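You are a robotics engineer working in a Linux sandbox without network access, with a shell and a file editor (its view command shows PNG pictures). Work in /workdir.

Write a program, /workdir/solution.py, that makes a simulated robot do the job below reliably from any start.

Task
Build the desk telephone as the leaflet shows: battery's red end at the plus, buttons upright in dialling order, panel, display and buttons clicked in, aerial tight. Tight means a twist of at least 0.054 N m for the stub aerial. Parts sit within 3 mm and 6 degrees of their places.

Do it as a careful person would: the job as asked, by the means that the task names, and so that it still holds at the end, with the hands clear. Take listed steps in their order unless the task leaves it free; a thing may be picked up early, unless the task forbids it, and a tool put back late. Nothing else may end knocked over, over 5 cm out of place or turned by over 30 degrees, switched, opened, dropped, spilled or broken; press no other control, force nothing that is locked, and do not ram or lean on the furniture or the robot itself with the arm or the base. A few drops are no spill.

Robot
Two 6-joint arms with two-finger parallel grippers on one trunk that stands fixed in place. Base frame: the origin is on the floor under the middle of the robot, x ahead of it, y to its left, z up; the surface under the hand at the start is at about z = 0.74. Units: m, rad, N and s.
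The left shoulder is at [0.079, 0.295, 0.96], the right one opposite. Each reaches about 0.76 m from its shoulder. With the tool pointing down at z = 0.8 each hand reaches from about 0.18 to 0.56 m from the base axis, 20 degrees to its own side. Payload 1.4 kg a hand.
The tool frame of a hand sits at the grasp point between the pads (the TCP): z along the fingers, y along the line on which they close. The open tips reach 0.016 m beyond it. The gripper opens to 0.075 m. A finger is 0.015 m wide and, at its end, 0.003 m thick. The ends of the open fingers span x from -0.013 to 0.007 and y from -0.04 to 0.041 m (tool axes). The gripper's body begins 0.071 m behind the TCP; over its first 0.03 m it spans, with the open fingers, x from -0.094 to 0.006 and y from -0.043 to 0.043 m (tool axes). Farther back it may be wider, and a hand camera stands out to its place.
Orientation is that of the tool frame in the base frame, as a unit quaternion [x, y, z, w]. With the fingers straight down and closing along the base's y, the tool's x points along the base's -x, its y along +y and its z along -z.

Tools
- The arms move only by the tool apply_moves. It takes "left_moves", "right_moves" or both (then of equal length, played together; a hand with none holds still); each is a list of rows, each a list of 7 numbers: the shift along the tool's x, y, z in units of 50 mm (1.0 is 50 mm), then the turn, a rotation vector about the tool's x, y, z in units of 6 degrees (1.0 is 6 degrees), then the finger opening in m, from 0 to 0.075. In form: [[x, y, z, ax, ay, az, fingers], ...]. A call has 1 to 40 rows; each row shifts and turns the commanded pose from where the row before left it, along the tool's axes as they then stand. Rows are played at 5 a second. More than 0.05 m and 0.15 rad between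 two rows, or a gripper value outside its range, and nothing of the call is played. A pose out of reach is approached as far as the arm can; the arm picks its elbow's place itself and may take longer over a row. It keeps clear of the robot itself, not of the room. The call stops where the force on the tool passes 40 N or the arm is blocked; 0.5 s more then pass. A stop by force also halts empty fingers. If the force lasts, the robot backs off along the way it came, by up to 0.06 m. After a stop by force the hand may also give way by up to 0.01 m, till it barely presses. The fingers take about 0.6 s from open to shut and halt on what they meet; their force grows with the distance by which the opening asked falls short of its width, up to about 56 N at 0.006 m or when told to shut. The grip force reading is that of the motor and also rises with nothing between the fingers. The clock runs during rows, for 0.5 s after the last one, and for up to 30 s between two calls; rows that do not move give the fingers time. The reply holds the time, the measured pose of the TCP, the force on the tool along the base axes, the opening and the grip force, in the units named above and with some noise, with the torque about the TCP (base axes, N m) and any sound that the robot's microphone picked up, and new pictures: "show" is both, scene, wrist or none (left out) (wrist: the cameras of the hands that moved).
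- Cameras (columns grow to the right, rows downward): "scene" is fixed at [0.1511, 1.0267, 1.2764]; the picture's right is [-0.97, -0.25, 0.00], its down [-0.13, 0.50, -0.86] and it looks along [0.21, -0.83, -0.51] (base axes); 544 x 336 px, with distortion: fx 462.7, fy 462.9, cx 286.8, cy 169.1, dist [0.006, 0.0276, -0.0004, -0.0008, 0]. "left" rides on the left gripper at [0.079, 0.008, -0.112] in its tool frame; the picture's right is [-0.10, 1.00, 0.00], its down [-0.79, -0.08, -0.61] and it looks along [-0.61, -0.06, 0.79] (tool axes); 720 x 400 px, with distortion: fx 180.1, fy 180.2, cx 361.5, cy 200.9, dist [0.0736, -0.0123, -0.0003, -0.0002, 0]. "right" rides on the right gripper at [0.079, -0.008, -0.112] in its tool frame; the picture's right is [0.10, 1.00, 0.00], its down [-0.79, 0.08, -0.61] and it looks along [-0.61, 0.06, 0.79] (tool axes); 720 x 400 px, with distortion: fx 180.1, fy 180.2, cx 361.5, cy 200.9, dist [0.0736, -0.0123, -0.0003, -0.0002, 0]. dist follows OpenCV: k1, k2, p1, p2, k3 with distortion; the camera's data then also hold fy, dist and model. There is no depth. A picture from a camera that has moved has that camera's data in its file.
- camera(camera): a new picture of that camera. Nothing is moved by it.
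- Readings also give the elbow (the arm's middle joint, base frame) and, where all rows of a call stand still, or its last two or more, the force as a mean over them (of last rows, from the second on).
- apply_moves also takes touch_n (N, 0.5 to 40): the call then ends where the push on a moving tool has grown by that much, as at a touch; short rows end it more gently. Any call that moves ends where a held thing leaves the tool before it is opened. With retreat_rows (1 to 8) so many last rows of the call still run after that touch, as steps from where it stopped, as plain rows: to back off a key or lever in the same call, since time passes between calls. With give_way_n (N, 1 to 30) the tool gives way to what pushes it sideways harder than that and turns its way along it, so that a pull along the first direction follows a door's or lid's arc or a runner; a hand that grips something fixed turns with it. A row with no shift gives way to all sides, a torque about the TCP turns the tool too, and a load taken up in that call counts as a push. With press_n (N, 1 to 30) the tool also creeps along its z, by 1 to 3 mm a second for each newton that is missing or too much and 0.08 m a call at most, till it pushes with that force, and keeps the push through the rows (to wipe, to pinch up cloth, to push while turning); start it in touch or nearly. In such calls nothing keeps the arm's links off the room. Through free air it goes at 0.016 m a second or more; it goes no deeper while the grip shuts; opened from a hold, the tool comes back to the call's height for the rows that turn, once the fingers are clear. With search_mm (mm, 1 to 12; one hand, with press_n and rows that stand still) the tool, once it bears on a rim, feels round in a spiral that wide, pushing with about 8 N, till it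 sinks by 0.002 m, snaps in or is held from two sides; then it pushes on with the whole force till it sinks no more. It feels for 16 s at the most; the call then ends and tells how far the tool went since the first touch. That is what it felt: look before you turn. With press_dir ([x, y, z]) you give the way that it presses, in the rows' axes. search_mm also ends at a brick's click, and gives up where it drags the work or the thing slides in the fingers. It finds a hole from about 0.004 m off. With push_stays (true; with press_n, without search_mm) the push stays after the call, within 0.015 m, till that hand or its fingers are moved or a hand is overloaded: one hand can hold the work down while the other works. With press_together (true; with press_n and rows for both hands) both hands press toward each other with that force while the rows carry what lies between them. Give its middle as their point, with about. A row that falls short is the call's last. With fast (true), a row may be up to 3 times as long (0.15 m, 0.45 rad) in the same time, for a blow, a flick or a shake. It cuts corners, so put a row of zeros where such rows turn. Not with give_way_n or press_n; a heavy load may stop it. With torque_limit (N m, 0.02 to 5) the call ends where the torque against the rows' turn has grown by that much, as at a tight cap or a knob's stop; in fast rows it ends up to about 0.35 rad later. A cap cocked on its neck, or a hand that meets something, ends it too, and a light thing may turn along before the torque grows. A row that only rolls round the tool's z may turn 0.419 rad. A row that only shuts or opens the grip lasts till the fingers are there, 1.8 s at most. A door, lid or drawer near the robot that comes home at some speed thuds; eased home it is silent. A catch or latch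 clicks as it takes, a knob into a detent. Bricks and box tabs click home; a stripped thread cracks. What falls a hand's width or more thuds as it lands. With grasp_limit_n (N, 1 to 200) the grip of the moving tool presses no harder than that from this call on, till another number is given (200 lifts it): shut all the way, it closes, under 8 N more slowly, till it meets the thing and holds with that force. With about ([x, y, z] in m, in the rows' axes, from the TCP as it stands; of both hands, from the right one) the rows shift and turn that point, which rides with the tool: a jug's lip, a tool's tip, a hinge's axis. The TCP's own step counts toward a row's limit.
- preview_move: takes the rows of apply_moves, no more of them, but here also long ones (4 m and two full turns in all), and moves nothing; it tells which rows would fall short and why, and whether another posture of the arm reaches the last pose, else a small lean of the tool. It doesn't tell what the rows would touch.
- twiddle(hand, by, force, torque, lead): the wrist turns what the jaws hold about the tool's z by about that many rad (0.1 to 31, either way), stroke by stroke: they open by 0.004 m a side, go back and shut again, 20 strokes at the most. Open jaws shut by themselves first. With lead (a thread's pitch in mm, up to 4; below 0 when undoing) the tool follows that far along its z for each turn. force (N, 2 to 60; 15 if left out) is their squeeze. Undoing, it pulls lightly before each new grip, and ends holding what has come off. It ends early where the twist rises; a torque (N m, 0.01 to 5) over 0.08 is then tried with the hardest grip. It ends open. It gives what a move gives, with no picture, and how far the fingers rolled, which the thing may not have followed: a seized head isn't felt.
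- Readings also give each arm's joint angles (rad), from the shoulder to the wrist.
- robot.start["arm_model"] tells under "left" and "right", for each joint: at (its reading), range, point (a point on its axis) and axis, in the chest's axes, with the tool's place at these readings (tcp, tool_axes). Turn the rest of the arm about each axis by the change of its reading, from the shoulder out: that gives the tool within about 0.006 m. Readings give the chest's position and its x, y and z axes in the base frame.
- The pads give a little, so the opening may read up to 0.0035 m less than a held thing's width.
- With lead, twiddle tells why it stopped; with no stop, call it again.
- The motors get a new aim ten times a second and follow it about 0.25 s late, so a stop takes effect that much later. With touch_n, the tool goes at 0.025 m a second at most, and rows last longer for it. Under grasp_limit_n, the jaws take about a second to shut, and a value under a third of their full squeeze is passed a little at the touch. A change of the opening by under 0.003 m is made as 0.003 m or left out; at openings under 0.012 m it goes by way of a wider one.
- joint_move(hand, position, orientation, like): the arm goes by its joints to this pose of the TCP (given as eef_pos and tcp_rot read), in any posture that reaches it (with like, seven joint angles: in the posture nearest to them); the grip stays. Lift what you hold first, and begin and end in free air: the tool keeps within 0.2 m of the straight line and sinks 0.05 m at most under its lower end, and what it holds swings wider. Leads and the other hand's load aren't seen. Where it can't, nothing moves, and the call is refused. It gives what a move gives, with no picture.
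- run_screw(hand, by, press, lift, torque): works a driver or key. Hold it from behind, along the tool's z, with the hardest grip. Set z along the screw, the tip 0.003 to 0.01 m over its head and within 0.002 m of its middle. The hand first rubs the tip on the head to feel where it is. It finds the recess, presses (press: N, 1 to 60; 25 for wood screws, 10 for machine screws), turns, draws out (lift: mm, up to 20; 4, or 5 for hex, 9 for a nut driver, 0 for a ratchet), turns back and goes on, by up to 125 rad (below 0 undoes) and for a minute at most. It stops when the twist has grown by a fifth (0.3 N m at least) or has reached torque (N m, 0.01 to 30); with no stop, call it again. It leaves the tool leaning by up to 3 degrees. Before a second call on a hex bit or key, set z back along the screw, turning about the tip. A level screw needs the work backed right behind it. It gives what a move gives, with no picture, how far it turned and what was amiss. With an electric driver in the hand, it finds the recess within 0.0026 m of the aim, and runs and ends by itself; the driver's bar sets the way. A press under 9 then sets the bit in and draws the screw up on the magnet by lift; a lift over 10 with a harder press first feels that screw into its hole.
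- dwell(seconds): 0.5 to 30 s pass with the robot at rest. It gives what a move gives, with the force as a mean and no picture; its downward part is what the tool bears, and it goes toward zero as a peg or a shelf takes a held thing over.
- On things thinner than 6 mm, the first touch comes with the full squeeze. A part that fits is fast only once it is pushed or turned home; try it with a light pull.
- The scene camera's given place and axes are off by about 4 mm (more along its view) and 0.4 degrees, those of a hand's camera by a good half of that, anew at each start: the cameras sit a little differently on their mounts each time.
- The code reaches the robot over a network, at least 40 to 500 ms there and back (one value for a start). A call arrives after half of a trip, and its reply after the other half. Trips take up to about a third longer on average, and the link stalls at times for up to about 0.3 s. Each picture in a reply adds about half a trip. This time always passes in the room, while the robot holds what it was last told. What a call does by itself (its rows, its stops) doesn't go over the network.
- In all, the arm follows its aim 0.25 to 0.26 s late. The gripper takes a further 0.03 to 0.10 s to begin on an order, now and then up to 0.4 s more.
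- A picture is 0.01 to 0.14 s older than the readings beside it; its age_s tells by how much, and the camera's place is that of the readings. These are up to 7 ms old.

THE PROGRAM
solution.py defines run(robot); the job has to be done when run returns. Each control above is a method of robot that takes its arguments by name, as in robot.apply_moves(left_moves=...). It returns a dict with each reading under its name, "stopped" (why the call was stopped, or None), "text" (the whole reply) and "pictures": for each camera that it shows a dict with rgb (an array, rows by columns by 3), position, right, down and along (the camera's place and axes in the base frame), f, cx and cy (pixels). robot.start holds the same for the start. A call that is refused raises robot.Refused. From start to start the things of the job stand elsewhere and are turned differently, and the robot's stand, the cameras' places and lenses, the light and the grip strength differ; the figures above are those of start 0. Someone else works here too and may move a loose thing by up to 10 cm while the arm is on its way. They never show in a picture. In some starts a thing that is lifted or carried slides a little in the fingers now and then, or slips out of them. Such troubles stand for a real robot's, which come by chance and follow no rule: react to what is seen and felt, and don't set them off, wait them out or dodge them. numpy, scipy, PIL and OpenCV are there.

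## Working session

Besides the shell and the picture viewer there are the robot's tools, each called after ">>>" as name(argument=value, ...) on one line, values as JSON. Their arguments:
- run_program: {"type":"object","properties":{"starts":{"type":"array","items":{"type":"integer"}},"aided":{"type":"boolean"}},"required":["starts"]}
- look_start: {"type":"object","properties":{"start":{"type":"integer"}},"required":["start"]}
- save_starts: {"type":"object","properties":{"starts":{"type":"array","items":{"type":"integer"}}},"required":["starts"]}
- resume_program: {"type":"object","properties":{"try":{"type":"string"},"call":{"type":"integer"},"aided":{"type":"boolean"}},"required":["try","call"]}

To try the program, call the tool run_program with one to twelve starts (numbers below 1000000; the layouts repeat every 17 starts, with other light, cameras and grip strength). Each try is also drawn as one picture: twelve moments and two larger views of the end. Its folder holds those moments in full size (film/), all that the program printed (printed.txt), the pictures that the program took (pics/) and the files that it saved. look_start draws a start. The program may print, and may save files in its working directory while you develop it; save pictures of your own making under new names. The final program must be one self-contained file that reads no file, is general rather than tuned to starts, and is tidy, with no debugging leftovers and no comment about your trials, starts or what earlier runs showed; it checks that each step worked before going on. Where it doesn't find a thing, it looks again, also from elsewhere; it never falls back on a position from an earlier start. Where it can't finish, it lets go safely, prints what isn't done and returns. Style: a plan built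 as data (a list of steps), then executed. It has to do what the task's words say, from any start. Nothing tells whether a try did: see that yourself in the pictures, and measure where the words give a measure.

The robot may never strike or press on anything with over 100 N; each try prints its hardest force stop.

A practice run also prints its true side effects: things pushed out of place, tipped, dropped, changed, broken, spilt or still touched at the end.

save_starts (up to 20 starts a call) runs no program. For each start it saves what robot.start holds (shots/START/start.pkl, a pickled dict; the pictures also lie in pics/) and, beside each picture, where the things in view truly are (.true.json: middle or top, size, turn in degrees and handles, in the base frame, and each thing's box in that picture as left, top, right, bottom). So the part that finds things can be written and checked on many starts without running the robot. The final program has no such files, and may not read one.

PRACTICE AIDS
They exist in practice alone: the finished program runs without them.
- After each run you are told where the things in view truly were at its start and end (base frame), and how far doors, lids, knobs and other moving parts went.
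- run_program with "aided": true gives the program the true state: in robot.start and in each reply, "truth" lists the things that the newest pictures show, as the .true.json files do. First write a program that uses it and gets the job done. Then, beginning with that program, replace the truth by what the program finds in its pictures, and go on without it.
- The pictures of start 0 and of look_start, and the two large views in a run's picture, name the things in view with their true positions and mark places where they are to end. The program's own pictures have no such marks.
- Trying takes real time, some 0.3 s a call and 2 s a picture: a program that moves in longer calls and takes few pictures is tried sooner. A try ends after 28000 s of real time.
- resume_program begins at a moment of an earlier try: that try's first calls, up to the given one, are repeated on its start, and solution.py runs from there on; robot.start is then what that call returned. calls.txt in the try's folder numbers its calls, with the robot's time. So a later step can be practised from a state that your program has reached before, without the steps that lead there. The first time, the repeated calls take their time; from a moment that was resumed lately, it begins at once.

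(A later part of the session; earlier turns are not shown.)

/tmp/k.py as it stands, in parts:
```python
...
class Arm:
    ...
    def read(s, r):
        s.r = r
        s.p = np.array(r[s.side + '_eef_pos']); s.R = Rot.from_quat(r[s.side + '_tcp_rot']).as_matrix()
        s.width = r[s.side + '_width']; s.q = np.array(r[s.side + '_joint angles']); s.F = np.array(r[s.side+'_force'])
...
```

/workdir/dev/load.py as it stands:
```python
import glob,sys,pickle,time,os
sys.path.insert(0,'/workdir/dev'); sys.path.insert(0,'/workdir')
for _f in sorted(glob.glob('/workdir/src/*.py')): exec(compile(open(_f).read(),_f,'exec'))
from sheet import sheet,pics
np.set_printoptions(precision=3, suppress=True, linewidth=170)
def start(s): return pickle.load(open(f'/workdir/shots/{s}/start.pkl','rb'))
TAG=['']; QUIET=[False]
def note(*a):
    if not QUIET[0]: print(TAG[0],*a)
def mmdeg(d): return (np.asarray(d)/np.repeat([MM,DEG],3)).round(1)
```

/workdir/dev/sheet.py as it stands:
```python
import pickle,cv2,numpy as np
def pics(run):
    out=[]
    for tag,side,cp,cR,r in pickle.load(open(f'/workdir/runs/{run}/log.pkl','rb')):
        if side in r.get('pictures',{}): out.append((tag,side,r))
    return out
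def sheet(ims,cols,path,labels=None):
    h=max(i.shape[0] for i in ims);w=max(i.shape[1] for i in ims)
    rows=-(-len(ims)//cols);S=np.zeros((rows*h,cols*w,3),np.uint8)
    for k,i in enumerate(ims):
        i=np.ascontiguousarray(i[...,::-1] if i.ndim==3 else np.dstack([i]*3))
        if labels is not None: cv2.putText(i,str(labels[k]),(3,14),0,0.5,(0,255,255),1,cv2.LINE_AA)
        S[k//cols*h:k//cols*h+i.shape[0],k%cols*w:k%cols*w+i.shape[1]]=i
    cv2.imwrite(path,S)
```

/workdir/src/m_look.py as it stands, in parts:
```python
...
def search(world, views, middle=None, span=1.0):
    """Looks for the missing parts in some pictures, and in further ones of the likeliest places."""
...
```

```bash
cd /workdir; ls runs | tail -12; cat dev/n.sh; cat dev/pv.py; dev/n.sh 032_start106 183 310 | cut -c1-200 | head -120
```

```text
028_start57
029_start57
030_start57
031_start57
032_start102
032_start103
032_start104
032_start105
032_start106
032_start107
032_start108
032_start109
#!/bin/bash
# n.sh run a b [all]
awk -v a=$2 -v b=$3 '{n=substr($1,2)+0} n>=a&&n<=b' /workdir/runs/$1*/notes.txt | { if [ -z "$4" ]; then grep -v "seen mat"; else cat; fi; } | sed 's/np.float64//g; s/  */ /g' | cut -c1-${W:-200}
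"pv.py run cols zoom x0,y0,w,h n n n ... : crops of a run's pictures by call number (turned upright); dN = overlay"
import sys,glob,cv2,numpy as np,pickle
sys.path.insert(0,'/workdir/dev'); from sheet import sheet
def files(d):
    fs=[f for f in sorted(glob.glob(f'{d}/pics/*.png'),key=lambda f:int(f.split('/')[-1].split('_')[0])) if not f.split('/')[-1].startswith('000_')]
    ns=[k for k,c in enumerate(pickle.load(open(d+'/rec.pkl','rb'))[1],1) for _ in c[2]['pictures']]
    return dict(zip(ns,fs))
if __name__=='__main__':
    run,cols,z=sys.argv[1],int(sys.argv[2]),float(sys.argv[3]); x,y,w,h=map(int,sys.argv[4].split(',')); ims=[]
    d=glob.glob(f'/workdir/runs/{run}*')[0]; F=files(d)
    for n in sys.argv[5:]:
        if n[0]=='d':
            im=cv2.imread(glob.glob(f'{d}/dbg_{int(n[1:]):04d}.jpg')[0])[...,::-1]; im=cv2.resize(im[2*y:2*(y+h),2*x:2*(x+w)],None,fx=z/2,fy=z/2,interpolation=cv2.INTER_AREA if z<2 else cv2.INTER_CUBIC)
        else:
            im=cv2.imread(F[int(n)])[...,::-1]
            if 'scene' not in F[int(n)]: im=im[::-1,::-1]
            im=cv2.resize(im[y:y+h,x:x+w],None,fx=z,fy=z,interpolation=cv2.INTER_CUBIC)
        ims.append((255*(im/255.)**.75).astype(np.uint8))
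    sheet(ims,cols,'/tmp/a.png',sys.argv[5:])
#183 grip [0.6 0.3 0.1 0.1 0.2 0.3] w 30.9 sup 0.76 [-0.1 -0. 0. 0.1 -0. 0.3] sz 0.32
#186 held 0.73 -> 0.74 [-0.4 -0. -0.2 0.1 -0.9 0.1]
#186 sight off [ 0.4 0.4 23. 0.3 0.4 -0.8] push -2.0
#188 held 0.73 -> 0.81 [ 1.1 0.1 0.7 0. 2.3 -0.2]
#188 sight off [-1.5 -0.8 16.5 -0. 0.2 0.1] push -0.88
#191 settled in 3 [-0.5 -0.3 -0.4 0.1 -0.2 0.3]
#192 kin [-1.2 0.1 7. 0.1 -0.2 0.4] 
#193 held 0.66 -> 0.80 [ 1.5 0.1 0.5 0.1 4.1 -0.2]
#193 sight off [-1.9 -0.3 7.7 -1. 3.6 0.6] push 6.02
#194 press 4.0 [0.64, 0.0, 6.42] [ 457.4 -156.8 811.2] 
#195 press 8.0 [3.8, 1.1, 12.17] [ 457.2 -156.7 808.7] 
#196 press 11.9 [4.5, 1.25, 17.04] [ 457.4 -156.6 808.1] 
#197 press 14.3 [-1.0, -0.69, 18.79] [ 457.1 -156.8 807.7] 
#198 press 16.0 [1.36, -0.13, 21.35] [ 456.9 -156.8 807.4] 
#199 press 17.5 [1.82, 0.34, 23.58] [ 456.1 -156.9 806.6] 
#203 done display 0.72 [ 1.5 1.5 -1.2 0.2 -0. -1.1] []
#209 press 4.0 [3.92, 1.15, 15.62] [ 458.2 -156.5 816.8] 
#210 press 8.0 [4.24, 1.4, 20.98] [ 458. -156.8 816. ] 
#211 press 10.3 [0.42, 0.01, 21.54] [ 458. -156.8 815.7] 
#212 press 12.5 [2.05, 0.7, 24.61] [ 456.5 -157.3 814.2] 
#213 press 14.0 [4.1, 1.48, 27.09] [ 456.1 -157.3 813.8] 
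#219 press 4.0 [3.91, 1.18, 14.8] [ 457.8 -156.9 816.1] 
#220 press 8.0 [1.56, 0.23, 19.1] [ 457.4 -156.6 815.3] 
#221 press 12.0 [1.26, 0.08, 23.89] [ 456.8 -157.2 814.4] 
#222 press 15.7 [2.69, 0.63, 27.66] [ 455.7 -157.7 813.1] 
#223 press 18.1 [3.69, 1.02, 29.84] [ 455. -157.7 812.3] 
#224 press 19.9 [1.77, 0.32, 29.61] [ 454. -157.9 809.5] 
#225 press 21.7 [2.58, 0.36, 30.51] [ 454. -158.3 808.9] 
#226 press 23.2 [2.97, 0.35, 31.14] [ 453.7 -157.9 808.7] 
#227 press 24.7 [4.52, 0.93, 33.44] [ 453.7 -158.2 808.5] 
#228 press 26.2 [5.81, 1.48, 36.74] [ 453.3 -157.7 807.8] 
#229 TROUBLE fit the display the display does not click in
#231 hop display 0.31 None [0 0]
#233 take display right lean 0 sup 0.72 [-0.3 -0.2 0.1 0. -0.3 0. ]
#237 grip [ 0.7 0.9 0.8 0. 0. -0.3] w 30.9 sup 0.64 [ 0.1 0.9 0. -0.1 0.1 0.3] sz 0.27
#240 held 0.65 -> 0.67 [ 0. 0. -0. 0. 0.7 0.2]
#240 sight off [-0.4 0.3 28.2 0.1 0.1 -0.7] push 0.79
#242 held 0.61 -> 0.69 [ 1.4 0.2 0.9 -0. 3.2 -0. ]
#242 sight off [ 0.3 0.1 13.8 0.1 0.2 -0.1] push 0.69
#242 settled in 0 [ 0.3 0.1 0.8 0.1 0.2 -0.1]
#243 kin [0.1 0.4 5.2 0.2 0.1 0. ] 
#244 press 1.7 [-0.6, -0.24, 1.21] [ 460. -156.1 810.7] 
#245 press 3.3 [-0.28, 0.11, 1.17] [ 460. -155.9 808.9] 
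#246 press 4.9 [1.44, 0.57, 2.57] [ 459.7 -156.4 808.3] 
#247 press 6.4 [-1.2, -0.58, 3.36] [ 459.6 -156. 807.8] 
#248 press 7.9 [-0.82, -0.48, 3.29] [ 460. -156.1 806.3] 
#249 press 9.4 [-0.32, 0.14, 5.91] [ 460.1 -156.6 805.4] 
#250 held 0.61 -> 0.71 [ 1.4 0.3 1. -0. 3. 0. ]
#250 sight off [ 0.3 1.1 -1. 0.3 0.1 -0.4] push 6.1
#251 press 4.0 [1.23, 0.79, 11.55] [ 459.7 -156.5 804.5] 
#252 press 8.0 [4.73, 1.36, 17.86] [ 459.4 -156.2 803.6] 
#253 press 10.0 [4.17, 1.41, 20.88] [ 459.5 -156.8 803.2] 
#254 press 11.5 [-0.07, -0.14, 21.86] [ 459.2 -155.8 803. ] 
#255 press 13.0 [-0.54, -0.59, 23.31] [ 459.2 -156. 802.8] 
#259 done display 0.76 [-2.8 -0.1 -0.6 -0.4 -1. -0.9] []
#261 done display 0.61 [-3.9 -0.3 1.2 -0.6 0.4 -0.5] []
#263 done display 0.58 [-4. 0.2 1.3 1.4 1.5 -0.7] []
#263 TROUBLE fit the display the display has not stayed in its seat
#265 hop display 0.00 None [0 0]
#267 take display right lean 2 sup 0.74 [-0.4 -0.5 0.4 0. -0. 0.4]
#271 grip [ 0.9 0.2 -0.4 0.1 -0.5 -0.3] w 30.9 sup 0.57 [ 0.5 -0. -0.1 0.1 0.1 -0.4] sz 0.27
#274 held 0.53 -> 0.73 [ 1.9 0.1 -3.1 0.2 3.5 0.4]
#274 sight off [-3.1 -1.3 26.4 -0.5 4.1 -0.5] push -0.32
#276 held 0.74 -> 0.75 [ 0.3 -0.1 -0.4 0.2 0.3 0.1]
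#276 sight off [-1.5 -1. 14.7 -0.2 0.4 -0.2] push -0.99
#278 settled in 2 [ 0.4 0.3 0.6 -0. -0.1 -0.3]
#279 kin [-1.9 -0.6 3.8 -0.2 0.2 -0.3] 
#280 press 1.6 [-0.58, -0.15, 1.25] [ 458.7 -156. 806.8] 
#281 press 3.2 [-0.43, -0.46, 1.93] [ 458.4 -155.9 805.4] 
#282 press 4.7 [-0.01, -0.16, 4.57] [ 458.3 -155.9 804.9] 
#283 press 6.2 [-0.15, -0.37, 6.62] [ 458.1 -156.3 804.5] 
#284 held 0.81 -> 0.81 [ 0.3 -0.1 -0.4 0.2 0.1 0. ]
#284 sight off [-1.8 -0.2 2. -0.1 0.1 -0.2] push 7.63
#285 press 4.0 [-2.17, -1.0, 12.17] [ 458.1 -156.3 803.4] 
#286 press 7.9 [-1.62, -1.11, 16.9] [ 457.8 -156.2 802.6] 
#287 press 10.3 [0.49, -0.49, 22.1] [ 457.6 -156.3 802.1] 
#288 press 11.8 [1.13, -0.19, 23.92] [ 457.4 -156.5 801.8] 
#292 done display 0.89 [-0.1 -0. 0.3 -0.4 0.3 0. ] []
#298 press 4.0 [-2.94, -0.96, 6.84] [ 457. -156.6 813.4] 
#299 press 8.0 [1.57, 0.68, 14.19] [ 456.9 -157.4 812.3] 
#300 press 12.0 [2.56, 0.85, 18.87] [ 456.7 -157.4 810.9] heard: snap
#301 hop button call 0.24 None [408. 408.]
#303 take button call right lean 9 sup 0.67 [ 0.7 0. -0.1 0.2 -0.7 -1.5]
#307 grip [ 0.6 0.9 0.9 -0.3 -0. -0. ] w 19.0 sup 0.76 [-0.3 -0.1 0.1 0. -0.2 -0. ] sz 0.32
#310 held 0.82 -> 0.86 [-0.4 0. 0. 0. -1.1 -0.1]
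#310 sight off [-0.9 -2.4 24.9 -0.4 0.3 0.2] push 1.22
```

```bash
cd /workdir; cat dev/harness.py; cat dev/mk.sh; cat dev/snap.py; cat dev/replay.py
```

```text
import pickle, time, traceback
class Rec:
    "logs every call without its pixels"
    now = None
    def __init__(s, robot): s.r, s.start, s.Refused, s.log, s.n = robot, robot.start, robot.Refused, [], 0; Rec.now = s
    def __getattr__(s, name):
        def call(**kw):
            r = getattr(s.r, name)(**kw); s.n += 1
            s.log.append((name, kw, {**r, 'pictures': {k: {a: b for a, b in p.items() if a != 'rgb'} for k, p in r.get('pictures', {}).items()}}))
            return r
        return call
np.set_printoptions(precision=2, suppress=True, linewidth=170)
NOTES = []
def note(*a): NOTES.append(' '.join(map(str, ('#%d' % Rec.now.n, *a))))
def mmdeg(d): return (np.asarray(d)/np.repeat([MM,DEG],3)).round(1)
def extra(r):
    return ' | '.join(l for l in r['text'].split('\n') if not re.match(r'(t:|left|right|chest|truth|picture)',l))[:400]
def run(robot):
    R = Rec(robot); t = time.process_time()
    try: main(R)
    except Exception: note(traceback.format_exc()); print(traceback.format_exc()[-300:])
    finally:
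        print('calls', R.n, 'cpu %.0f' % (time.process_time()-t)); pickle.dump((robot.start, R.log), open('rec.pkl', 'wb')); open('notes.txt', 'w').write('\n'.join(NOTES) + '\n')
#!/bin/bash
# mk.sh [dev files]: development build;  mk.sh final: the clean one
cd /workdir
if [ "$1" = final ]; then cat src/*.py | grep -v '#D$' > solution.py
else cat src/*.py > solution.py; printf '\n\nmain = run\n' >> solution.py; cat "$@" dev/harness.py >> solution.py; fi
python -m py_compile solution.py
"snap(run): replays a run; returns {call: (view, world copy, side)} for every located picture. overlay() draws edges."
import sys; sys.path.insert(0,'/workdir/dev')
from replay import *
from sheet import sheet
def snap(run,stop=None,entry='main'):
    d=rundir(run); m=module(d); F=Fake(d,stop); out={}; last=[]
    ol=m.World.locate
    def locate(self,arm,picture,*a,**k):
        v=ol(self,arm,picture,*a,**k); last[:]=[F.k,v,self,arm]; return v
    m.World.locate=locate
    def hook(k,name,kw):
        if last:
            n,v,W,arm=last; last.clear()
            out[n]=types.SimpleNamespace(view=v,side=arm.side,T={k:(None if p.T is None else p.T.copy()) for k,p in W.parts.items()},shape={k:p.shape for k,p in W.parts.items()},
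                 held=arm.held and arm.held.name,hold=arm.hold,mount=arm.mount,width=arm.width,tool=v.T@m.inverse(arm.mount),mat=W.mat,W=W)
    F.hook=hook
    cwd=os.getcwd(); os.chdir('/tmp')
    with contextlib.redirect_stdout(io.StringIO()):
        try: getattr(m,entry)(m.Rec(F))
        except BaseException as e: hook(0,0,0)
    os.chdir(cwd)
    return m,out
def overlay(view,bodies,box=None,z=4,centre=None,size=(160,120)):
    im=cv2.resize((255*(view.rgb/255.)**.75).astype(np.uint8),None,fx=z,fy=z,interpolation=cv2.INTER_CUBIC)
    for b,c in zip(bodies,[(255,0,0),(255,255,0),(0,255,255),(255,0,255),(0,255,0)]*9):
        i=view.seen(b)
        for p in view.project(b.shape.points[i]@b.T[:3,:3].T+b.T[:3,3]): cv2.circle(im,tuple(np.round(((p+.5)*z-.5)*8).astype(int)),8,c,-1,cv2.LINE_AA,3)
    if centre is not None:
        u,v=view.project(np.asarray(centre)); im=cv2.getRectSubPix(im,(int(size[0]*z),int(size[1]*z)),(float(u*z),float(v*z)))
    return im[::-1,::-1].copy()
"Replays a recorded run through its own solution.py; snapshots of the world at each call"
import sys,glob,pickle,copy,cv2,numpy as np,types,io,contextlib,os
sys.path.insert(0,'/workdir/dev'); from pv import files
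class End(BaseException): pass
class Fake:
    class Refused(Exception): pass
    def __init__(s,d,stop=None):
        s.start,s.log=pickle.load(open(d+'/rec.pkl','rb')); s.F=files(d); s.k=0; s.stop=stop; s.hook=None
    def __getattr__(s,name):
        def call(**kw):
            if s.hook: s.hook(s.k,name,kw)
            if s.k>=len(s.log) or s.k==s.stop: raise End()
            n,kw0,r=s.log[s.k]; s.k+=1
            if n!=name: print('diverged at',s.k,n,name); raise End()
            r=copy.deepcopy(r)
            for p in r.get('pictures',{}).values(): p['rgb']=cv2.imread(s.F[s.k])[...,::-1].copy()
            return r
        return call
def rundir(run): return sorted(glob.glob(f'/workdir/runs/{run}*'))[0]
def module(d):
    m=types.ModuleType('sol'); sys.modules['sol']=m; exec(compile(open(d+'/solution.py').read(),d+'/solution.py','exec'),m.__dict__); return m
```

```bash
cd /workdir/dev; export OMP_NUM_THREADS=1 OPENBLAS_NUM_THREADS=1; python pv.py 032_start106 3 2 240,130,240,200 183 188 193 203 233 242 250 259 261 267 274 284
```

```text
(no output)
```

View /tmp/a.png

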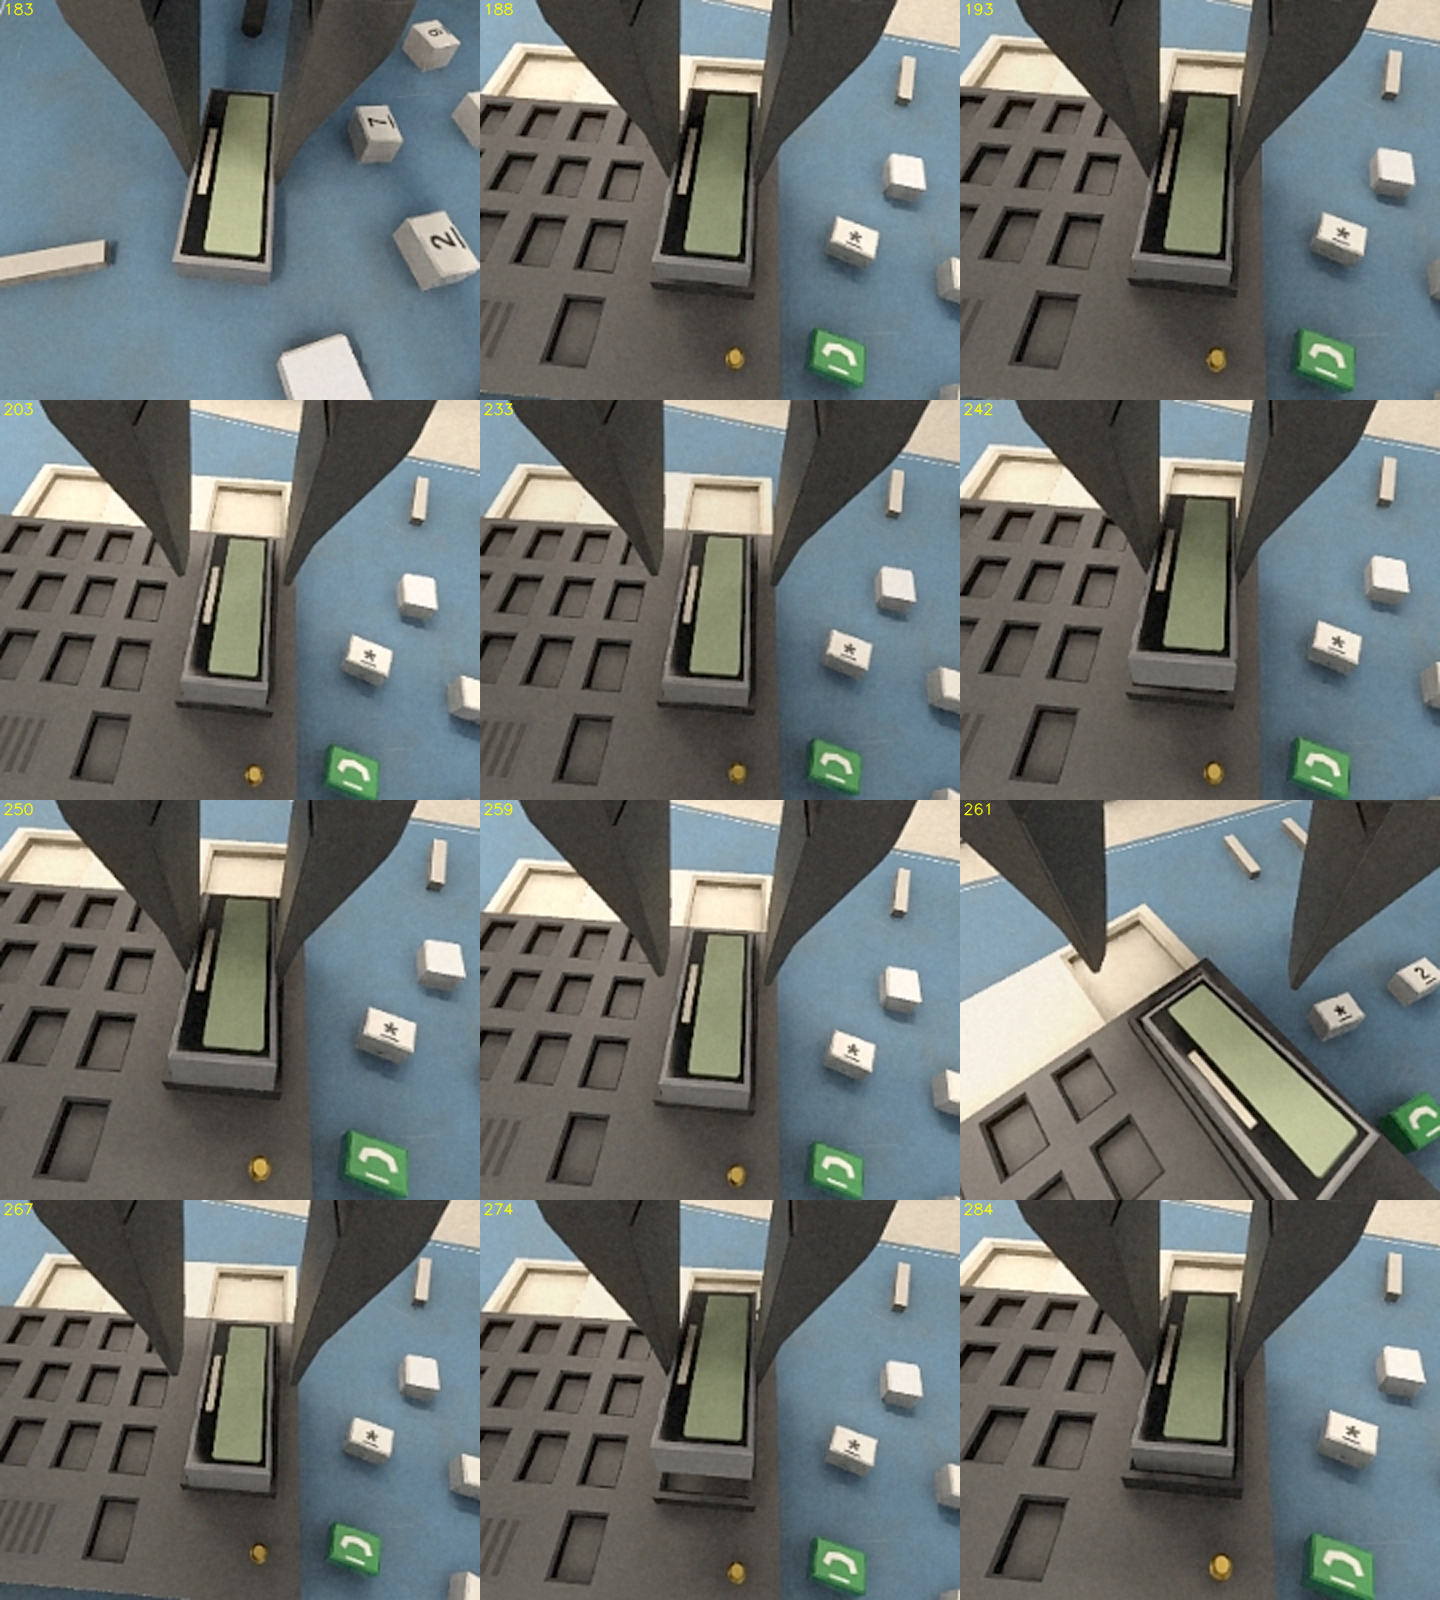

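```bash
cd /workdir; cat > dev/ins.py <<'E'
"insertion statistics of runs: ins.py 032"
import sys,glob,re,numpy as np,collections
rows=collections.defaultdict(list)
for d in sorted(sum((glob.glob(f'/workdir/runs/{p}*') for p in sys.argv[1:]),[])):
    try: L=open(d+'/notes.txt').read().split('\n')
    except: continue
    name=None; kin=None
    for l in L:
        m=re.search(r'hop (\w+)',l)
        if m: name=m.group(1); att=0
        v=lambda: np.array(re.search(r'\[(.*?)\]',l).group(1).split(),float)
        if ' kin ' in l: kin=v(); att+=1
        if 'sight off' in l and kin is not None:
            rows[name].append((d[-3:],l.split()[0],att,kin,v())); kin=None
for n,r in rows.items():
    print(n,len(r),'repeat',sum(x[2]>1 for x in r))
    A=np.array([x[4] for x in r]); print('   mean',A.mean(0).round(1),'sd',A.std(0).round(1))
    for x in r:
        if n!='button' or x[2]>1 or x[4][2]>3.5: print('     ',*x[:3],x[3][:3],x[4])
E
python dev/ins.py 032
```

```text
speaker 10 repeat 4
   mean [-0.3  0.3  2.2 -0.7  0.7  0.2] sd [0.7 1.5 2.3 1.1 1.  0.3]
      102 #47 1 [ 0.6  0.9 -0.4] [ 0.8  4.7  7.5  0.1 -0.3 -0.2]
      102 #84 1 [ 0.5  0.4 -0.3] [ 0.4 -0.7  0.9 -3.8  0.  -0.2]
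      103 #61 1 [-0.2  0.  -0.6] [ 0.3  0.4 -0.5 -0.2 -0.2  0. ]
      106 #61 1 [-1.7 -1.7  0.2] [-0.2 -0.7  0.5 -0.5  0.6  0.5]
      107 #60 1 [ 0.2 -0.1 -0.1] [0.5 0.  0.3 0.1 0.2 0.1]
      108 #49 1 [ 0.  -0.4 -1.1] [-0.7 -0.5  2.2 -1.   2.9  0.6]
      108 #58 2 [-1.4  0.4  0.7] [-1.1  0.5  3.5 -0.8  2.2  0.3]
      108 #65 3 [-1.3 -0.   2.9] [-1.  -0.2  3.6 -0.5  0.9  0.1]
      108 #71 4 [-1.3 -0.2  4. ] [-1.  -0.   3.3 -0.6  1.1  0.4]
      108 #79 5 [-0.4 -0.  -0.1] [-0.6 -0.1  0.3  0.3 -0.1 -0. ]
battery 5 repeat 0
   mean [-0.1 -0.  -1.1  0.1  0.1 -0.2] sd [0.2 0.3 0.1 0.2 0.1 0.1]
      102 #118 1 [ 0.2  0.6 -1.2] [-0.3 -0.3 -1.1  0.1  0.1 -0.4]
      103 #83 1 [ 0.2  0.4 -1. ] [ 0.2  0.4 -0.9 -0.2  0.2 -0.1]
      106 #83 1 [ 0.1  1.  -0.6] [-0.   0.1 -1.2  0.4 -0.  -0.1]
      107 #82 1 [ 0.4  0.6 -1.4] [-0.1 -0.5 -1.2  0.2 -0.  -0.1]
      108 #99 1 [-0.   0.3 -0.7] [-0.4  0.2 -0.9  0.   0.  -0.3]
board 6 repeat 1
   mean [ 0.2  0.2  0.5 -0.  -0.  -0.2] sd [0.2 0.6 2.5 0.2 0.1 0.2]
      102 #149 1 [ 0.7 -0.1  3.7] [ 0.3  0.8 -0.5  0.  -0.2 -0.4]
      103 #107 1 [-0.1  0.7  1.9] [ 0.   0.4 -0.3 -0.4 -0.1 -0.3]
      106 #106 1 [-0.1 -0.6  1.4] [-0.1 -0.2 -0.4  0.  -0.   0.2]
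      107 #103 1 [-0.3 -0.3  5.4] [ 0.5 -0.9  6.   0.2  0.  -0.3]
      107 #116 2 [-0.   0.2  2.4] [ 0.2  0.5 -0.8 -0.   0.2 -0.2]
      108 #123 1 [ 0.1 -0.1  2.1] [ 0.2  0.4 -0.8 -0.  -0.1 -0. ]
panel 5 repeat 0
   mean [-0.1  0.2  0.8  0.3  0.2  0.1] sd [0.3 0.2 0.2 0.2 0.3 0.1]
      102 #173 1 [-0.7  0.3  0.7] [-0.3  0.1  0.7  0.4  0.5  0.2]
      103 #129 1 [-0.8  0.3  0. ] [ 0.5 -0.1  1.   0.2  0.2  0.1]
      106 #143 1 [0.1 0.9 1.1] [-0.1  0.5  1.   0.2 -0.5  0. ]
      107 #137 1 [ 0.2 -0.1  0.4] [ 0.   0.3  0.6 -0.   0.2  0.1]
      108 #144 1 [-0.9  1.   0.1] [-0.4  0.1  0.5  0.6  0.4  0.1]
display 7 repeat 0
   mean [-0.4  0.3  2.4 -0.3  0.5  0.1] sd [0.9 0.6 2.7 0.4 1.3 0.3]
      102 #210 1 [-0.6 -0.   6.2] [-0.1 -0.   5.  -0.2 -0.1  0.5]
      103 #186 1 [-0.2 -0.4  5.3] [-0.2 -0.2  1.  -0.5  0.3  0.1]
      106 #193 1 [-1.2  0.1  7. ] [-1.9 -0.3  7.7 -1.   3.6  0.6]
      106 #250 1 [0.1 0.4 5.2] [ 0.3  1.1 -1.   0.3  0.1 -0.4]
      106 #284 1 [-1.9 -0.6  3.8] [-1.8 -0.2  2.  -0.1  0.1 -0.2]
      107 #179 1 [-0.3 -0.5  4.8] [ 0.2  0.5  0.7 -0.3 -0.2 -0.1]
      108 #187 1 [0.2 0.8 5.3] [ 0.4  1.4  1.6 -0.2 -0.5 -0.1]
button 79 repeat 13
   mean [ 0.2  0.1  1.2  0.5 -0.  -0.1] sd [1.5 1.1 3.  3.4 1.9 0.3]
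      102 #355 1 [ 0.1 -0.5  4.3] [-0.9 -0.2  4.8  0.2  0.7  0.1]
      102 #428 1 [-1.  -0.1  4.1] [-1.1 -0.5  5.  -0.  -0.   0.1]
      102 #440 2 [ 0.5 -0.7  2.5] [ 1.   0.2 -0.3  0.2 -0.5  0.3]
      102 #520 1 [-0.4  0.1  4. ] [-0.5 -0.4  4.2 -0.2  0.1  0.1]
      102 #740 1 [-0.5 -1.   6.1] [ 0.4 -2.3  7.8 -0.5 -0.1  0.1]
      102 #747 2 [-0.9 -0.6  5.6] [ 0.2 -1.5  6.8 -0.8  0.   0.1]
      102 #760 3 [-0.8  0.9  3.2] [-0.1  0.7  1.4  0.6  0.1 -0.1]
      103 #223 1 [-1.4 -1.1  4.4] [-1.5 -0.4  5.9 -0.3  0.4 -0. ]
      103 #234 2 [ 1.  -0.1  2.8] [ 1.2  1.4 -0.2  0.2 -0.4 -0. ]
      103 #460 1 [-1.   0.8  5.2] [-0.3  1.9  5.8  0.3 -0.5  0. ]
      103 #468 2 [-0.1 -0.2  2.2] [ 0.1  0.5 -2.7  0.6 -0.3 -0. ]
      103 #545 1 [-1.1 -0.4  4.2] [-0.2  0.9  4.8 -0.  -0.2 -0.1]
      106 #316 1 [-0.4 -0.   3.2] [-0.2  0.   3.7  0.  -0.1 -0.2]
      106 #385 1 [-1.1 -0.1  3.7] [-1.   0.1  4.1 -0.1 -0.1 -0.1]
      106 #665 1 [-0.6 -0.1  4.9] [-0.3 -0.1  5.3  0.1 -0.  -0.3]
      106 #671 2 [-0.5 -0.1  4.5] [-0.2 -0.1  5.1 -0.1  0.4 -0.4]
      106 #677 3 [-0.6 -0.4  4.8] [-0.4 -0.   5.2  0.   0.7 -0.5]
      106 #684 4 [-1.1 -0.1  5. ] [-1.   0.4  5.8  0.2  0.2 -0.2]
      106 #691 5 [-0.6 -0.1  4.7] [-0.7  0.2  5.5  0.1  0.6 -0.4]
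      107 #334 1 [-0.1  0.4  3.7] [ 0.1  0.4  3.7  0.2 -0.4  0.1]
      108 #230 1 [-1.3  0.2  4.7] [-0.8 -0.8  5.5 -0.   0.6  0.1]
      108 #238 2 [-1.  -0.8  4.6] [-0.6 -0.7  5.3  0.   0.5  0.1]
      108 #248 3 [0.4 0.6 1.2] [ 1.  -0.1 -0.  -0.1 -0.1  0.2]
      108 #268 1 [-0.8 -1.6  5.6] [-0.7 -1.4  6.  -0.3  0.3 -0.1]
      108 #276 2 [0.2 1.2 4.3] [ 0.6 -0.4  3.6 -4.2 -0.1 -0.2]
      108 #301 1 [-0.2  0.   4. ] [ 0.5 -0.5  4.  -0.  -0.2 -0.4]
      108 #333 1 [-0.7 -0.6  3.7] [-0.2  7.6  4.1 29.5 -0.1  0. ]
      108 #520 1 [-2.3  0.9  5.8] [-2.3  1.4  6.4  0.5  0.7  0. ]
      108 #530 2 [-0.2  0.   4.2] [ 0.1  0.4  0.6  0.1  0.4 -0. ]
aerial 7 repeat 2
   mean [-0.4  0.2  2.7  0.1  0.1 -0.2] sd [1.  0.4 1.7 0.3 0.3 0.2]
      102 #808 1 [ 0.6 -0.4  1.1] [ 0.6 -0.   1.6 -0.4 -0.2 -0.1]
      103 #749 1 [-1.7 -0.7  4.1] [-1.7 -0.2  5.4  0.2  0.4 -0.4]
      103 #755 2 [-1.6 -0.2  4.2] [-2.   1.1  5.4  0.4  0.5 -0.4]
      103 #765 3 [-0.2  0.2  2.5] [ 0.1 -0.1  1.6  0.  -0.  -0.1]
      106 #756 1 [-0.4  0.2  1.5] [ 0.   0.4  1.9 -0.   0.3 -0.1]
      107 #812 1 [ 0.1 -0.7  1.2] [ 0.1  0.6  1.5  0.5 -0.5 -0.3]
      108 #671 1 [0.  0.2 1.4] [ 0.3 -0.1  1.4 -0.3  0.1  0.1]
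handset 3 repeat 0
   mean [ 0.1 -0.4  0.6 -0.2 -0.1  0.2] sd [0.5 0.5 0.2 0.  0.  0.1]
      102 #906 1 [ 0.4 -0.1  2.6] [-0.4  0.   0.7 -0.1  0.   0.3]
      106 #872 1 [-0.3 -1.   4.9] [-0.1 -1.1  0.3 -0.2 -0.1 -0. ]
      108 #802 1 [0.6 0.3 3.4] [ 0.8 -0.1  0.8 -0.2 -0.1  0.3]
```

```bash
cd /workdir; dev/n.sh 032_start106 655 720; echo; dev/n.sh 032_start108 40 82
```

```text
#656 grip [ 0.5 0.1 -0.3 0.2 -0.1 0.4] w 19.0 sup 0.53 [-0.3 0.1 -0.1 -0. 0.2 0. ] sz 0.30
#659 held 0.62 -> 0.76 [ 0.7 0. -0.6 -0. 2.4 0. ]
#659 sight off [ 2.3 0.2 26.5 2.2 0.9 -0. ] push 1.54
#661 held 0.70 -> 0.71 [ 0.2 -0. -0.1 -0. 0.5 0. ]
#661 sight off [-0.5 1.5 12.5 0.8 0.3 -0.4] push 1.61
#663 settled in 2 [-0.5 -0. 0.7 0.1 0. -0.3]
#664 kin [-0.6 -0.1 4.9 0.1 0. -0.3] 
#665 held 0.71 -> 0.71 [ 0. -0. -0.2 -0. 0.1 0. ]
#665 sight off [-0.3 -0.1 5.3 0.1 -0. -0.3] push 11.89
#668 held 0.86 -> 0.88 [ 0.2 -0. -0.2 0. 0.6 -0. ]
#668 sight off [-1.4 -0.8 16.7 -0.2 0.4 -0.3] push 1.33
#669 settled in 1 [-0. 0.5 0.1 -0.1 0.3 -0.3]
#670 kin [-0.5 -0.1 4.5 -0.1 0.5 -0.5] 
#671 held 0.72 -> 0.73 [ 0. -0. -0.2 0. 0.1 -0. ]
#671 sight off [-0.2 -0.1 5.1 -0.1 0.4 -0.4] push 8.68
#674 held 0.82 -> 0.84 [ 0.2 -0. -0.3 0. 0.5 -0. ]
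#674 sight off [-0.9 -0.3 16.9 -0.1 0.6 -0.3] push 1.41
#675 settled in 1 [ 0.2 0.1 0.6 -0.1 0.6 -0.5]
#676 kin [-0.6 -0.4 4.8 -0.1 0.8 -0.5] 
#677 held 0.70 -> 0.72 [ 0. -0. -0.2 -0. 0.1 0. ]
#677 sight off [-0.4 -0. 5.2 0. 0.7 -0.5] push 10.04
#680 held 0.81 -> 0.83 [ 0.2 -0. -0.2 0. 0.6 -0. ]
#680 sight off [-0.8 -0.3 17.3 0.1 0.6 -0.6] push 1.43
#682 settled in 2 [ 0.1 0.3 -0.1 0.1 0.1 -0.4]
#683 kin [-1.1 -0.1 5. 0.1 0.2 -0.2] 
#684 held 0.71 -> 0.72 [ 0.1 -0. -0.2 0. 0.3 -0. ]
#684 sight off [-1. 0.4 5.8 0.2 0.2 -0.2] push 9.98
#687 held 0.82 -> 0.89 [ 0.4 -0. -0.7 0. 0.4 -0. ]
#687 sight off [-1.9 -0.2 15.8 -0. 0.6 -0.3] push 0.83
#689 settled in 2 [ 0.1 -0.2 -0.6 -0. 0.6 -0.3]
#690 kin [-0.6 -0.1 4.7 -0. 0.8 -0.3] 
#691 held 0.71 -> 0.71 [ 0. -0. -0.2 0. 0.2 -0. ]
#691 sight off [-0.7 0.2 5.5 0.1 0.6 -0.4] push 7.69
#692 TROUBLE fit button # the button # does not go in
#695 held 0.60 -> 0.62 [ 0.1 -0. -0.3 0. 0.3 -0. ]
#697 put z 0.1 3.6 tilt 2
#700 lies 0.83 [ 0.7 -0.4 -0.1 1.3 0.9 -0.7]
#702 hop button # 0.04 None [18. 18.]
#704 take button # right lean 2 sup 0.84 [-0.1 -0.1 -0.1 0.5 0.2 -0.3]
#708 grip [ 0.3 -0.1 -0.4 0.1 -0.3 -0.2] w 19.0 sup 0.53 [ 0.2 -0. 0.1 0. 0.1 -0. ] sz 0.30
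#711 held 0.79 -> 0.86 [-0.7 0. 0.5 -0. -1.5 -0. ]
#711 sight off [ 0.7 1. 26.5 0.6 0.6 -0.3] push 1.76
#713 held 0.84 -> 0.92 [-0.7 0. 0.3 0. -1.7 -0. ]
#713 sight off [ 0.7 -1.3 11.8 0.2 0.1 -0.3] push 1.27
#715 settled in 2 [-0.6 -0.1 0.4 0.2 0.1 -0.3]
#716 kin [-0.1 -0.5 1.1 0.1 -0. -0.3] 
#717 press 1.5 [0.24, -0.24, 3.78] [398.4 -39.7 797.1] 
#718 press 3.0 [0.21, -0.56, 5.26] [398.4 -39.8 796.6] 
#719 held 0.68 -> 0.70 [-0. 0. 0.2 0. 0. -0. ]
#719 sight off [ 0.1 -0. 0.4 0.2 -0.1 -0.3] push 5.55
#720 press 4.0 [0.6, -1.66, 13.08] [398.2 -39.6 795. ] heard: snap

#40 held 0.75 -> 0.85 [-0.4 -0.1 1.3 -0. 2.1 -0. ]
#40 sight off [-2. 1.5 17.7 -0.1 1. -0.8] push 1.03
#42 held 0.83 -> 0.90 [ 0.8 0.2 -1.8 -0.1 -0.2 -0. ]
#42 sight off [-0.9 0.1 7.9 -0.1 0.4 0.1] push -0.35
#44 settled in 2 [ 0.3 -0.5 0.2 -0.1 0.2 0.3]
#45 kin [ 0. -0.4 -1.1 -0. 0.4 0.2] 
#46 press 1.5 [-0.6, 1.15, 1.07] [327.4 22.6 773.3] 
#47 press 3.2 [0.11, 0.95, 4.12] [326.9 22.5 772.9] 
#48 press 4.7 [1.03, 0.37, 5.26] [326.6 22.5 772.6] 
#49 held 0.59 -> 0.75 [ 1.8 0.1 -2.4 0. 2.2 0. ]
#49 sight off [-0.7 -0.5 2.2 -1. 2.9 0.6] push 4.89
#52 held 0.79 -> 0.90 [-1.3 0.1 1.8 -0. -0.6 -0. ]
#52 sight off [-0.6 0.5 13.7 -0.3 -0.1 0.1] push 1.06
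#55 settled in 3 [ 0.2 -0.5 0.5 -0.3 -0.2 0.2]
#56 kin [-1.4 0.4 0.7 -0.1 0.1 0.2] 
#57 press 1.5 [1.55, 1.23, 6.64] [325.9 23.1 774.1] 
#58 held 0.56 -> 0.77 [ 2.3 0.2 -3.2 -0.1 2.1 -0. ]
#58 sight off [-1.1 0.5 3.5 -0.8 2.2 0.3] push 5.52
#61 held 0.76 -> 0.81 [-0.5 0.2 1.1 -0.2 0.6 -0.1]
#61 sight off [-0.7 0.1 16.6 -0.5 0.3 -0.1] push 1.5
#63 settled in 2 [-0.2 0.1 -0.4 -0.5 0.3 0. ]
#64 kin [-1.3 -0. 2.9 -0.6 0.9 0.1] 
#65 held 0.75 -> 0.76 [ 0. 0.1 -0.1 -0.1 0.3 -0. ]
#65 sight off [-1. -0.2 3.6 -0.5 0.9 0.1] push 6.67
#68 held 0.69 -> 0.78 [-1.3 0.1 1.9 -0.1 -0.6 -0.1]
#68 sight off [-1.4 -0.8 15.6 -0.5 0.5 -0.2] push 1.16
#69 settled in 1 [-0.4 0.3 -0.4 -0.3 0.6 0. ]
#70 kin [-1.3 -0.2 4. -0.5 1.2 0.3] 
#71 held 0.75 -> 0.75 [ 0.3 0.2 -0.3 -0.1 0.6 -0. ]
#71 sight off [-1. -0. 3.3 -0.6 1.1 0.4] push 6.57
#74 held 0.71 -> 0.87 [-1.7 -0.1 2.6 -0.1 -0.8 -0.1]
#74 sight off [-1.2 0.1 13.6 0.2 -0.4 -0.1] push 1.65
#76 settled in 2 [ 0. -0.3 0.3 0.2 -0.4 0. ]
#77 kin [-0.4 -0. -0.1 0.3 -0.1 -0. ] 
#78 press 1.5 [0.96, 0.16, 5.28] [325.9 22.4 772.8] 
#79 held 0.64 -> 0.73 [ 1.3 -0. -1.7 -0. 1.4 -0. ]
#79 sight off [-0.6 -0.1 0.3 0.3 -0.1 -0. ] push 5.43
```

```bash
cd /workdir/dev; cat calls.py; python calls.py 032_start106 660 679
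```

```text
"calls.py run a b : readings of calls a..b"
import sys; sys.path.insert(0,'/workdir/dev')
from load import *
np.set_printoptions(precision=1,suppress=True,linewidth=200)
d=sorted(glob.glob(f'/workdir/runs/{sys.argv[1]}*'))[0]; st,log=pickle.load(open(d+'/rec.pkl','rb')); a,b=map(int,sys.argv[2:4])
rd=lambda r,s: pose(r[s+'_eef_pos'],Rotation.from_quat(r[s+'_tcp_rot']).as_matrix()); A={s:rd(st,s) for s in ('left','right')}
for k,(n,kw,r) in enumerate(log,1):
    if n=='camera':
        if a<=k<=b: print(k,'camera',kw['camera'])
        continue
    s=kw.get('hand') or ('left' if 'left_moves' in kw else 'right')
    for row in kw.get(s+'_moves',[]):
        row=np.array(row); A[s]=A[s]@pose((row[:3]*.05).round(4),rotation((row[3:6]*6*DEG).round(4)))
    ex=' | '.join(l for l in r['text'].split('\n') if not re.match(r'(t:|left|right|chest|truth|picture)',l))
    T=rd(r,s)
    if a<=k<=b or (ex and len(sys.argv)>4): print(k,n[:5],s[0],len(kw.get(s+'_moves',[])),T[:3,3]*1e3,'z',(T[:3,2]*100).round(),'yaw %.0f'%yaw_of(T),'lag',gap(T,A[s])/np.repeat([MM,DEG],3),'F',r[s+'_force'],'w',r[s+'_width'],ex[:300])
    if r['stopped'] or n!='apply_moves': A[s]=T
660 apply r 3 [388.6 -43.4 807.6] z [  -1.   -3. -100.] yaw 104 lag [ 1.2  0.9  2.5  0.5  0.4 -0.1] F [-0.3, -0.1, 0.6] w 0.019 
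661 apply r 1 [388.6 -43.3 807.5] z [  -1.   -3. -100.] yaw 104 lag [ 1.2  1.   2.4  0.5  0.4 -0.1] F [-0.2, -1.2, 1.5] w 0.019 
662 apply r 8 [388.9 -45.  806.1] z [  -1.   -5. -100.] yaw 104 lag [ 1.   0.4  2.4  0.5  0.4 -0.5] F [0.3, -1.5, 1.7] w 0.019 
663 apply r 8 [388.5 -44.6 805.7] z [  -1.   -5. -100.] yaw 104 lag [ 0.6  0.4  2.7  0.5  0.4 -0.4] F [0.0, -0.7, 0.9] w 0.019 
664 apply r 3 [388.3 -44.6 799.9] z [  -1.   -5. -100.] yaw 104 lag [ 0.4  0.3  6.1  0.5  0.4 -0.4] F [1.9, -0.6, 12.7] w 0.019 
665 apply r 1 [388.3 -44.6 799.8] z [  -1.   -4. -100.] yaw 104 lag [ 0.4  0.3  6.   0.6  0.5 -0.5] F [2.2, 0.3, 11.1] w 0.019 
666 apply r 1 [391.3 -44.2 809.5] z [  -1.   -4. -100.] yaw 104 lag [ 2.9  0.5 -2.3  0.2 -0.1 -0.2] F [-0.4, 0.6, -1.1] w 0.019 
667 apply r 8 [387.9 -45.3 812. ] z [  -2.   -5. -100.] yaw 104 lag [ 1.6 -0.1  2.3  0.1  0.3 -0.6] F [-0.3, -0.2, 2.4] w 0.019 
668 apply r 1 [387.8 -45.4 811.9] z [  -2.   -5. -100.] yaw 104 lag [ 1.5 -0.2  2.2  0.1  0.3 -0.6] F [0.2, 0.4, 1.9] w 0.019 
669 apply r 8 [389.2 -44.1 805.3] z [  -1.   -4. -100.] yaw 104 lag [ 1.6  0.2  2.3  0.2  0.2 -0.6] F [-0.2, -0.6, 2.1] w 0.019 
670 apply r 3 [388.7 -44.6 799.7] z [  -2.   -4. -100.] yaw 104 lag [ 1.1 -0.3  5.3  0.2  0.4 -0.8] F [0.5, -0.2, 8.3] w 0.019 
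671 apply r 1 [388.7 -44.5 799.7] z [  -2.   -4. -100.] yaw 104 lag [ 1.1 -0.2  5.3  0.2  0.4 -0.8] F [0.5, -1.3, 8.9] w 0.019 
672 apply r 1 [391.5 -45.2 808.9] z [  -1.   -4. -100.] yaw 104 lag [ 2.8 -0.7 -2.8  0.2 -0.1 -0.2] F [0.3, 0.7, -2.0] w 0.019 
673 apply r 8 [388.1 -44.4 812.1] z [  -2.   -4. -100.] yaw 104 lag [ 1.7 -0.4  1.9  0.1  0.3 -0.5] F [-0.3, -0.5, 1.2] w 0.019 
674 apply r 1 [388.  -44.4 812. ] z [  -2.   -4. -100.] yaw 104 lag [ 1.6 -0.4  1.8  0.1  0.3 -0.5] F [-0.9, -0.2, 1.5] w 0.019 
675 apply r 8 [389.1 -44.  805.7] z [  -2.   -4. -100.] yaw 104 lag [ 1.8 -0.4  2.4  0.1  0.3 -0.7] F [-0.8, -0.1, 2.3] w 0.019 
676 apply r 3 [388.4 -44.5 799.9] z [  -2.   -4. -100.] yaw 104 lag [ 1.1 -0.9  5.7  0.1  0.5 -0.7] F [1.2, -1.0, 8.6] w 0.019 
677 apply r 1 [388.4 -44.4 799.9] z [  -2.   -4. -100.] yaw 104 lag [ 1.1 -0.8  5.7  0.1  0.5 -0.7] F [0.2, -1.1, 10.3] w 0.019 
678 apply r 1 [390.5 -44.  809.3] z [  -2.   -4. -100.] yaw 104 lag [ 2.1  0.5 -2.6  0.2 -0.1 -0.2] F [0.3, 0.3, -2.0] w 0.019 
679 apply r 8 [388.4 -44.6 812.6] z [  -2.   -4. -100.] yaw 104 lag [ 1.6  0.   2.6  0.3  0.4 -0.8] F [0.0, 0.5, 1.0] w 0.019 
```

```bash
cd /workdir; grep -l search_mm -r old dev runs/*/solution.py 2>/dev/null | head -20; grep -h -i "search\|spiral\|felt" runs/*/calls.txt | cut -c1-250 | head -20; ls old dev
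```

```text
runs/015_start0/solution.py
runs/015_start17/solution.py
runs/015_start34/solution.py
runs/016_start0/solution.py
runs/016_start17/solution.py
runs/016_start34/solution.py
runs/030_start57/solution.py
dev:
ba.py
ba0.py
calls.py
data.py
ex1.py
ex10.py
ex11.py
ex12.py
ex2.py
ex3.py
ex4.py
ex5.py
ex6.py
ex7.py
ex8.py
ex9.py
exlib.py
g_collect.py
g_collect8.py
g_make.py
harness.py
ins.py
kin0.py
known0.py
lib0.py
load.py
mk.sh
models.py
n.sh
pv.py
replay.py
save.sh
sheet.py
snap.py
t_drift.py
t_drift2.py
t_find.py
t_lag.py
t_lag2.py
t_look.py
t_over.py
t_plan.py
t_rails.py
t_read.py
t_sup.py
t_why.py
t_why2.py
t_why3.py
track.py
tw_lib.py
tw_lib2.py
v5.py
vis0.py
x_aer.py
xarm.py

old:
m_skills.py
n_survey.py
src_271955.tgz
src_272020.tgz
src_272102.tgz
```

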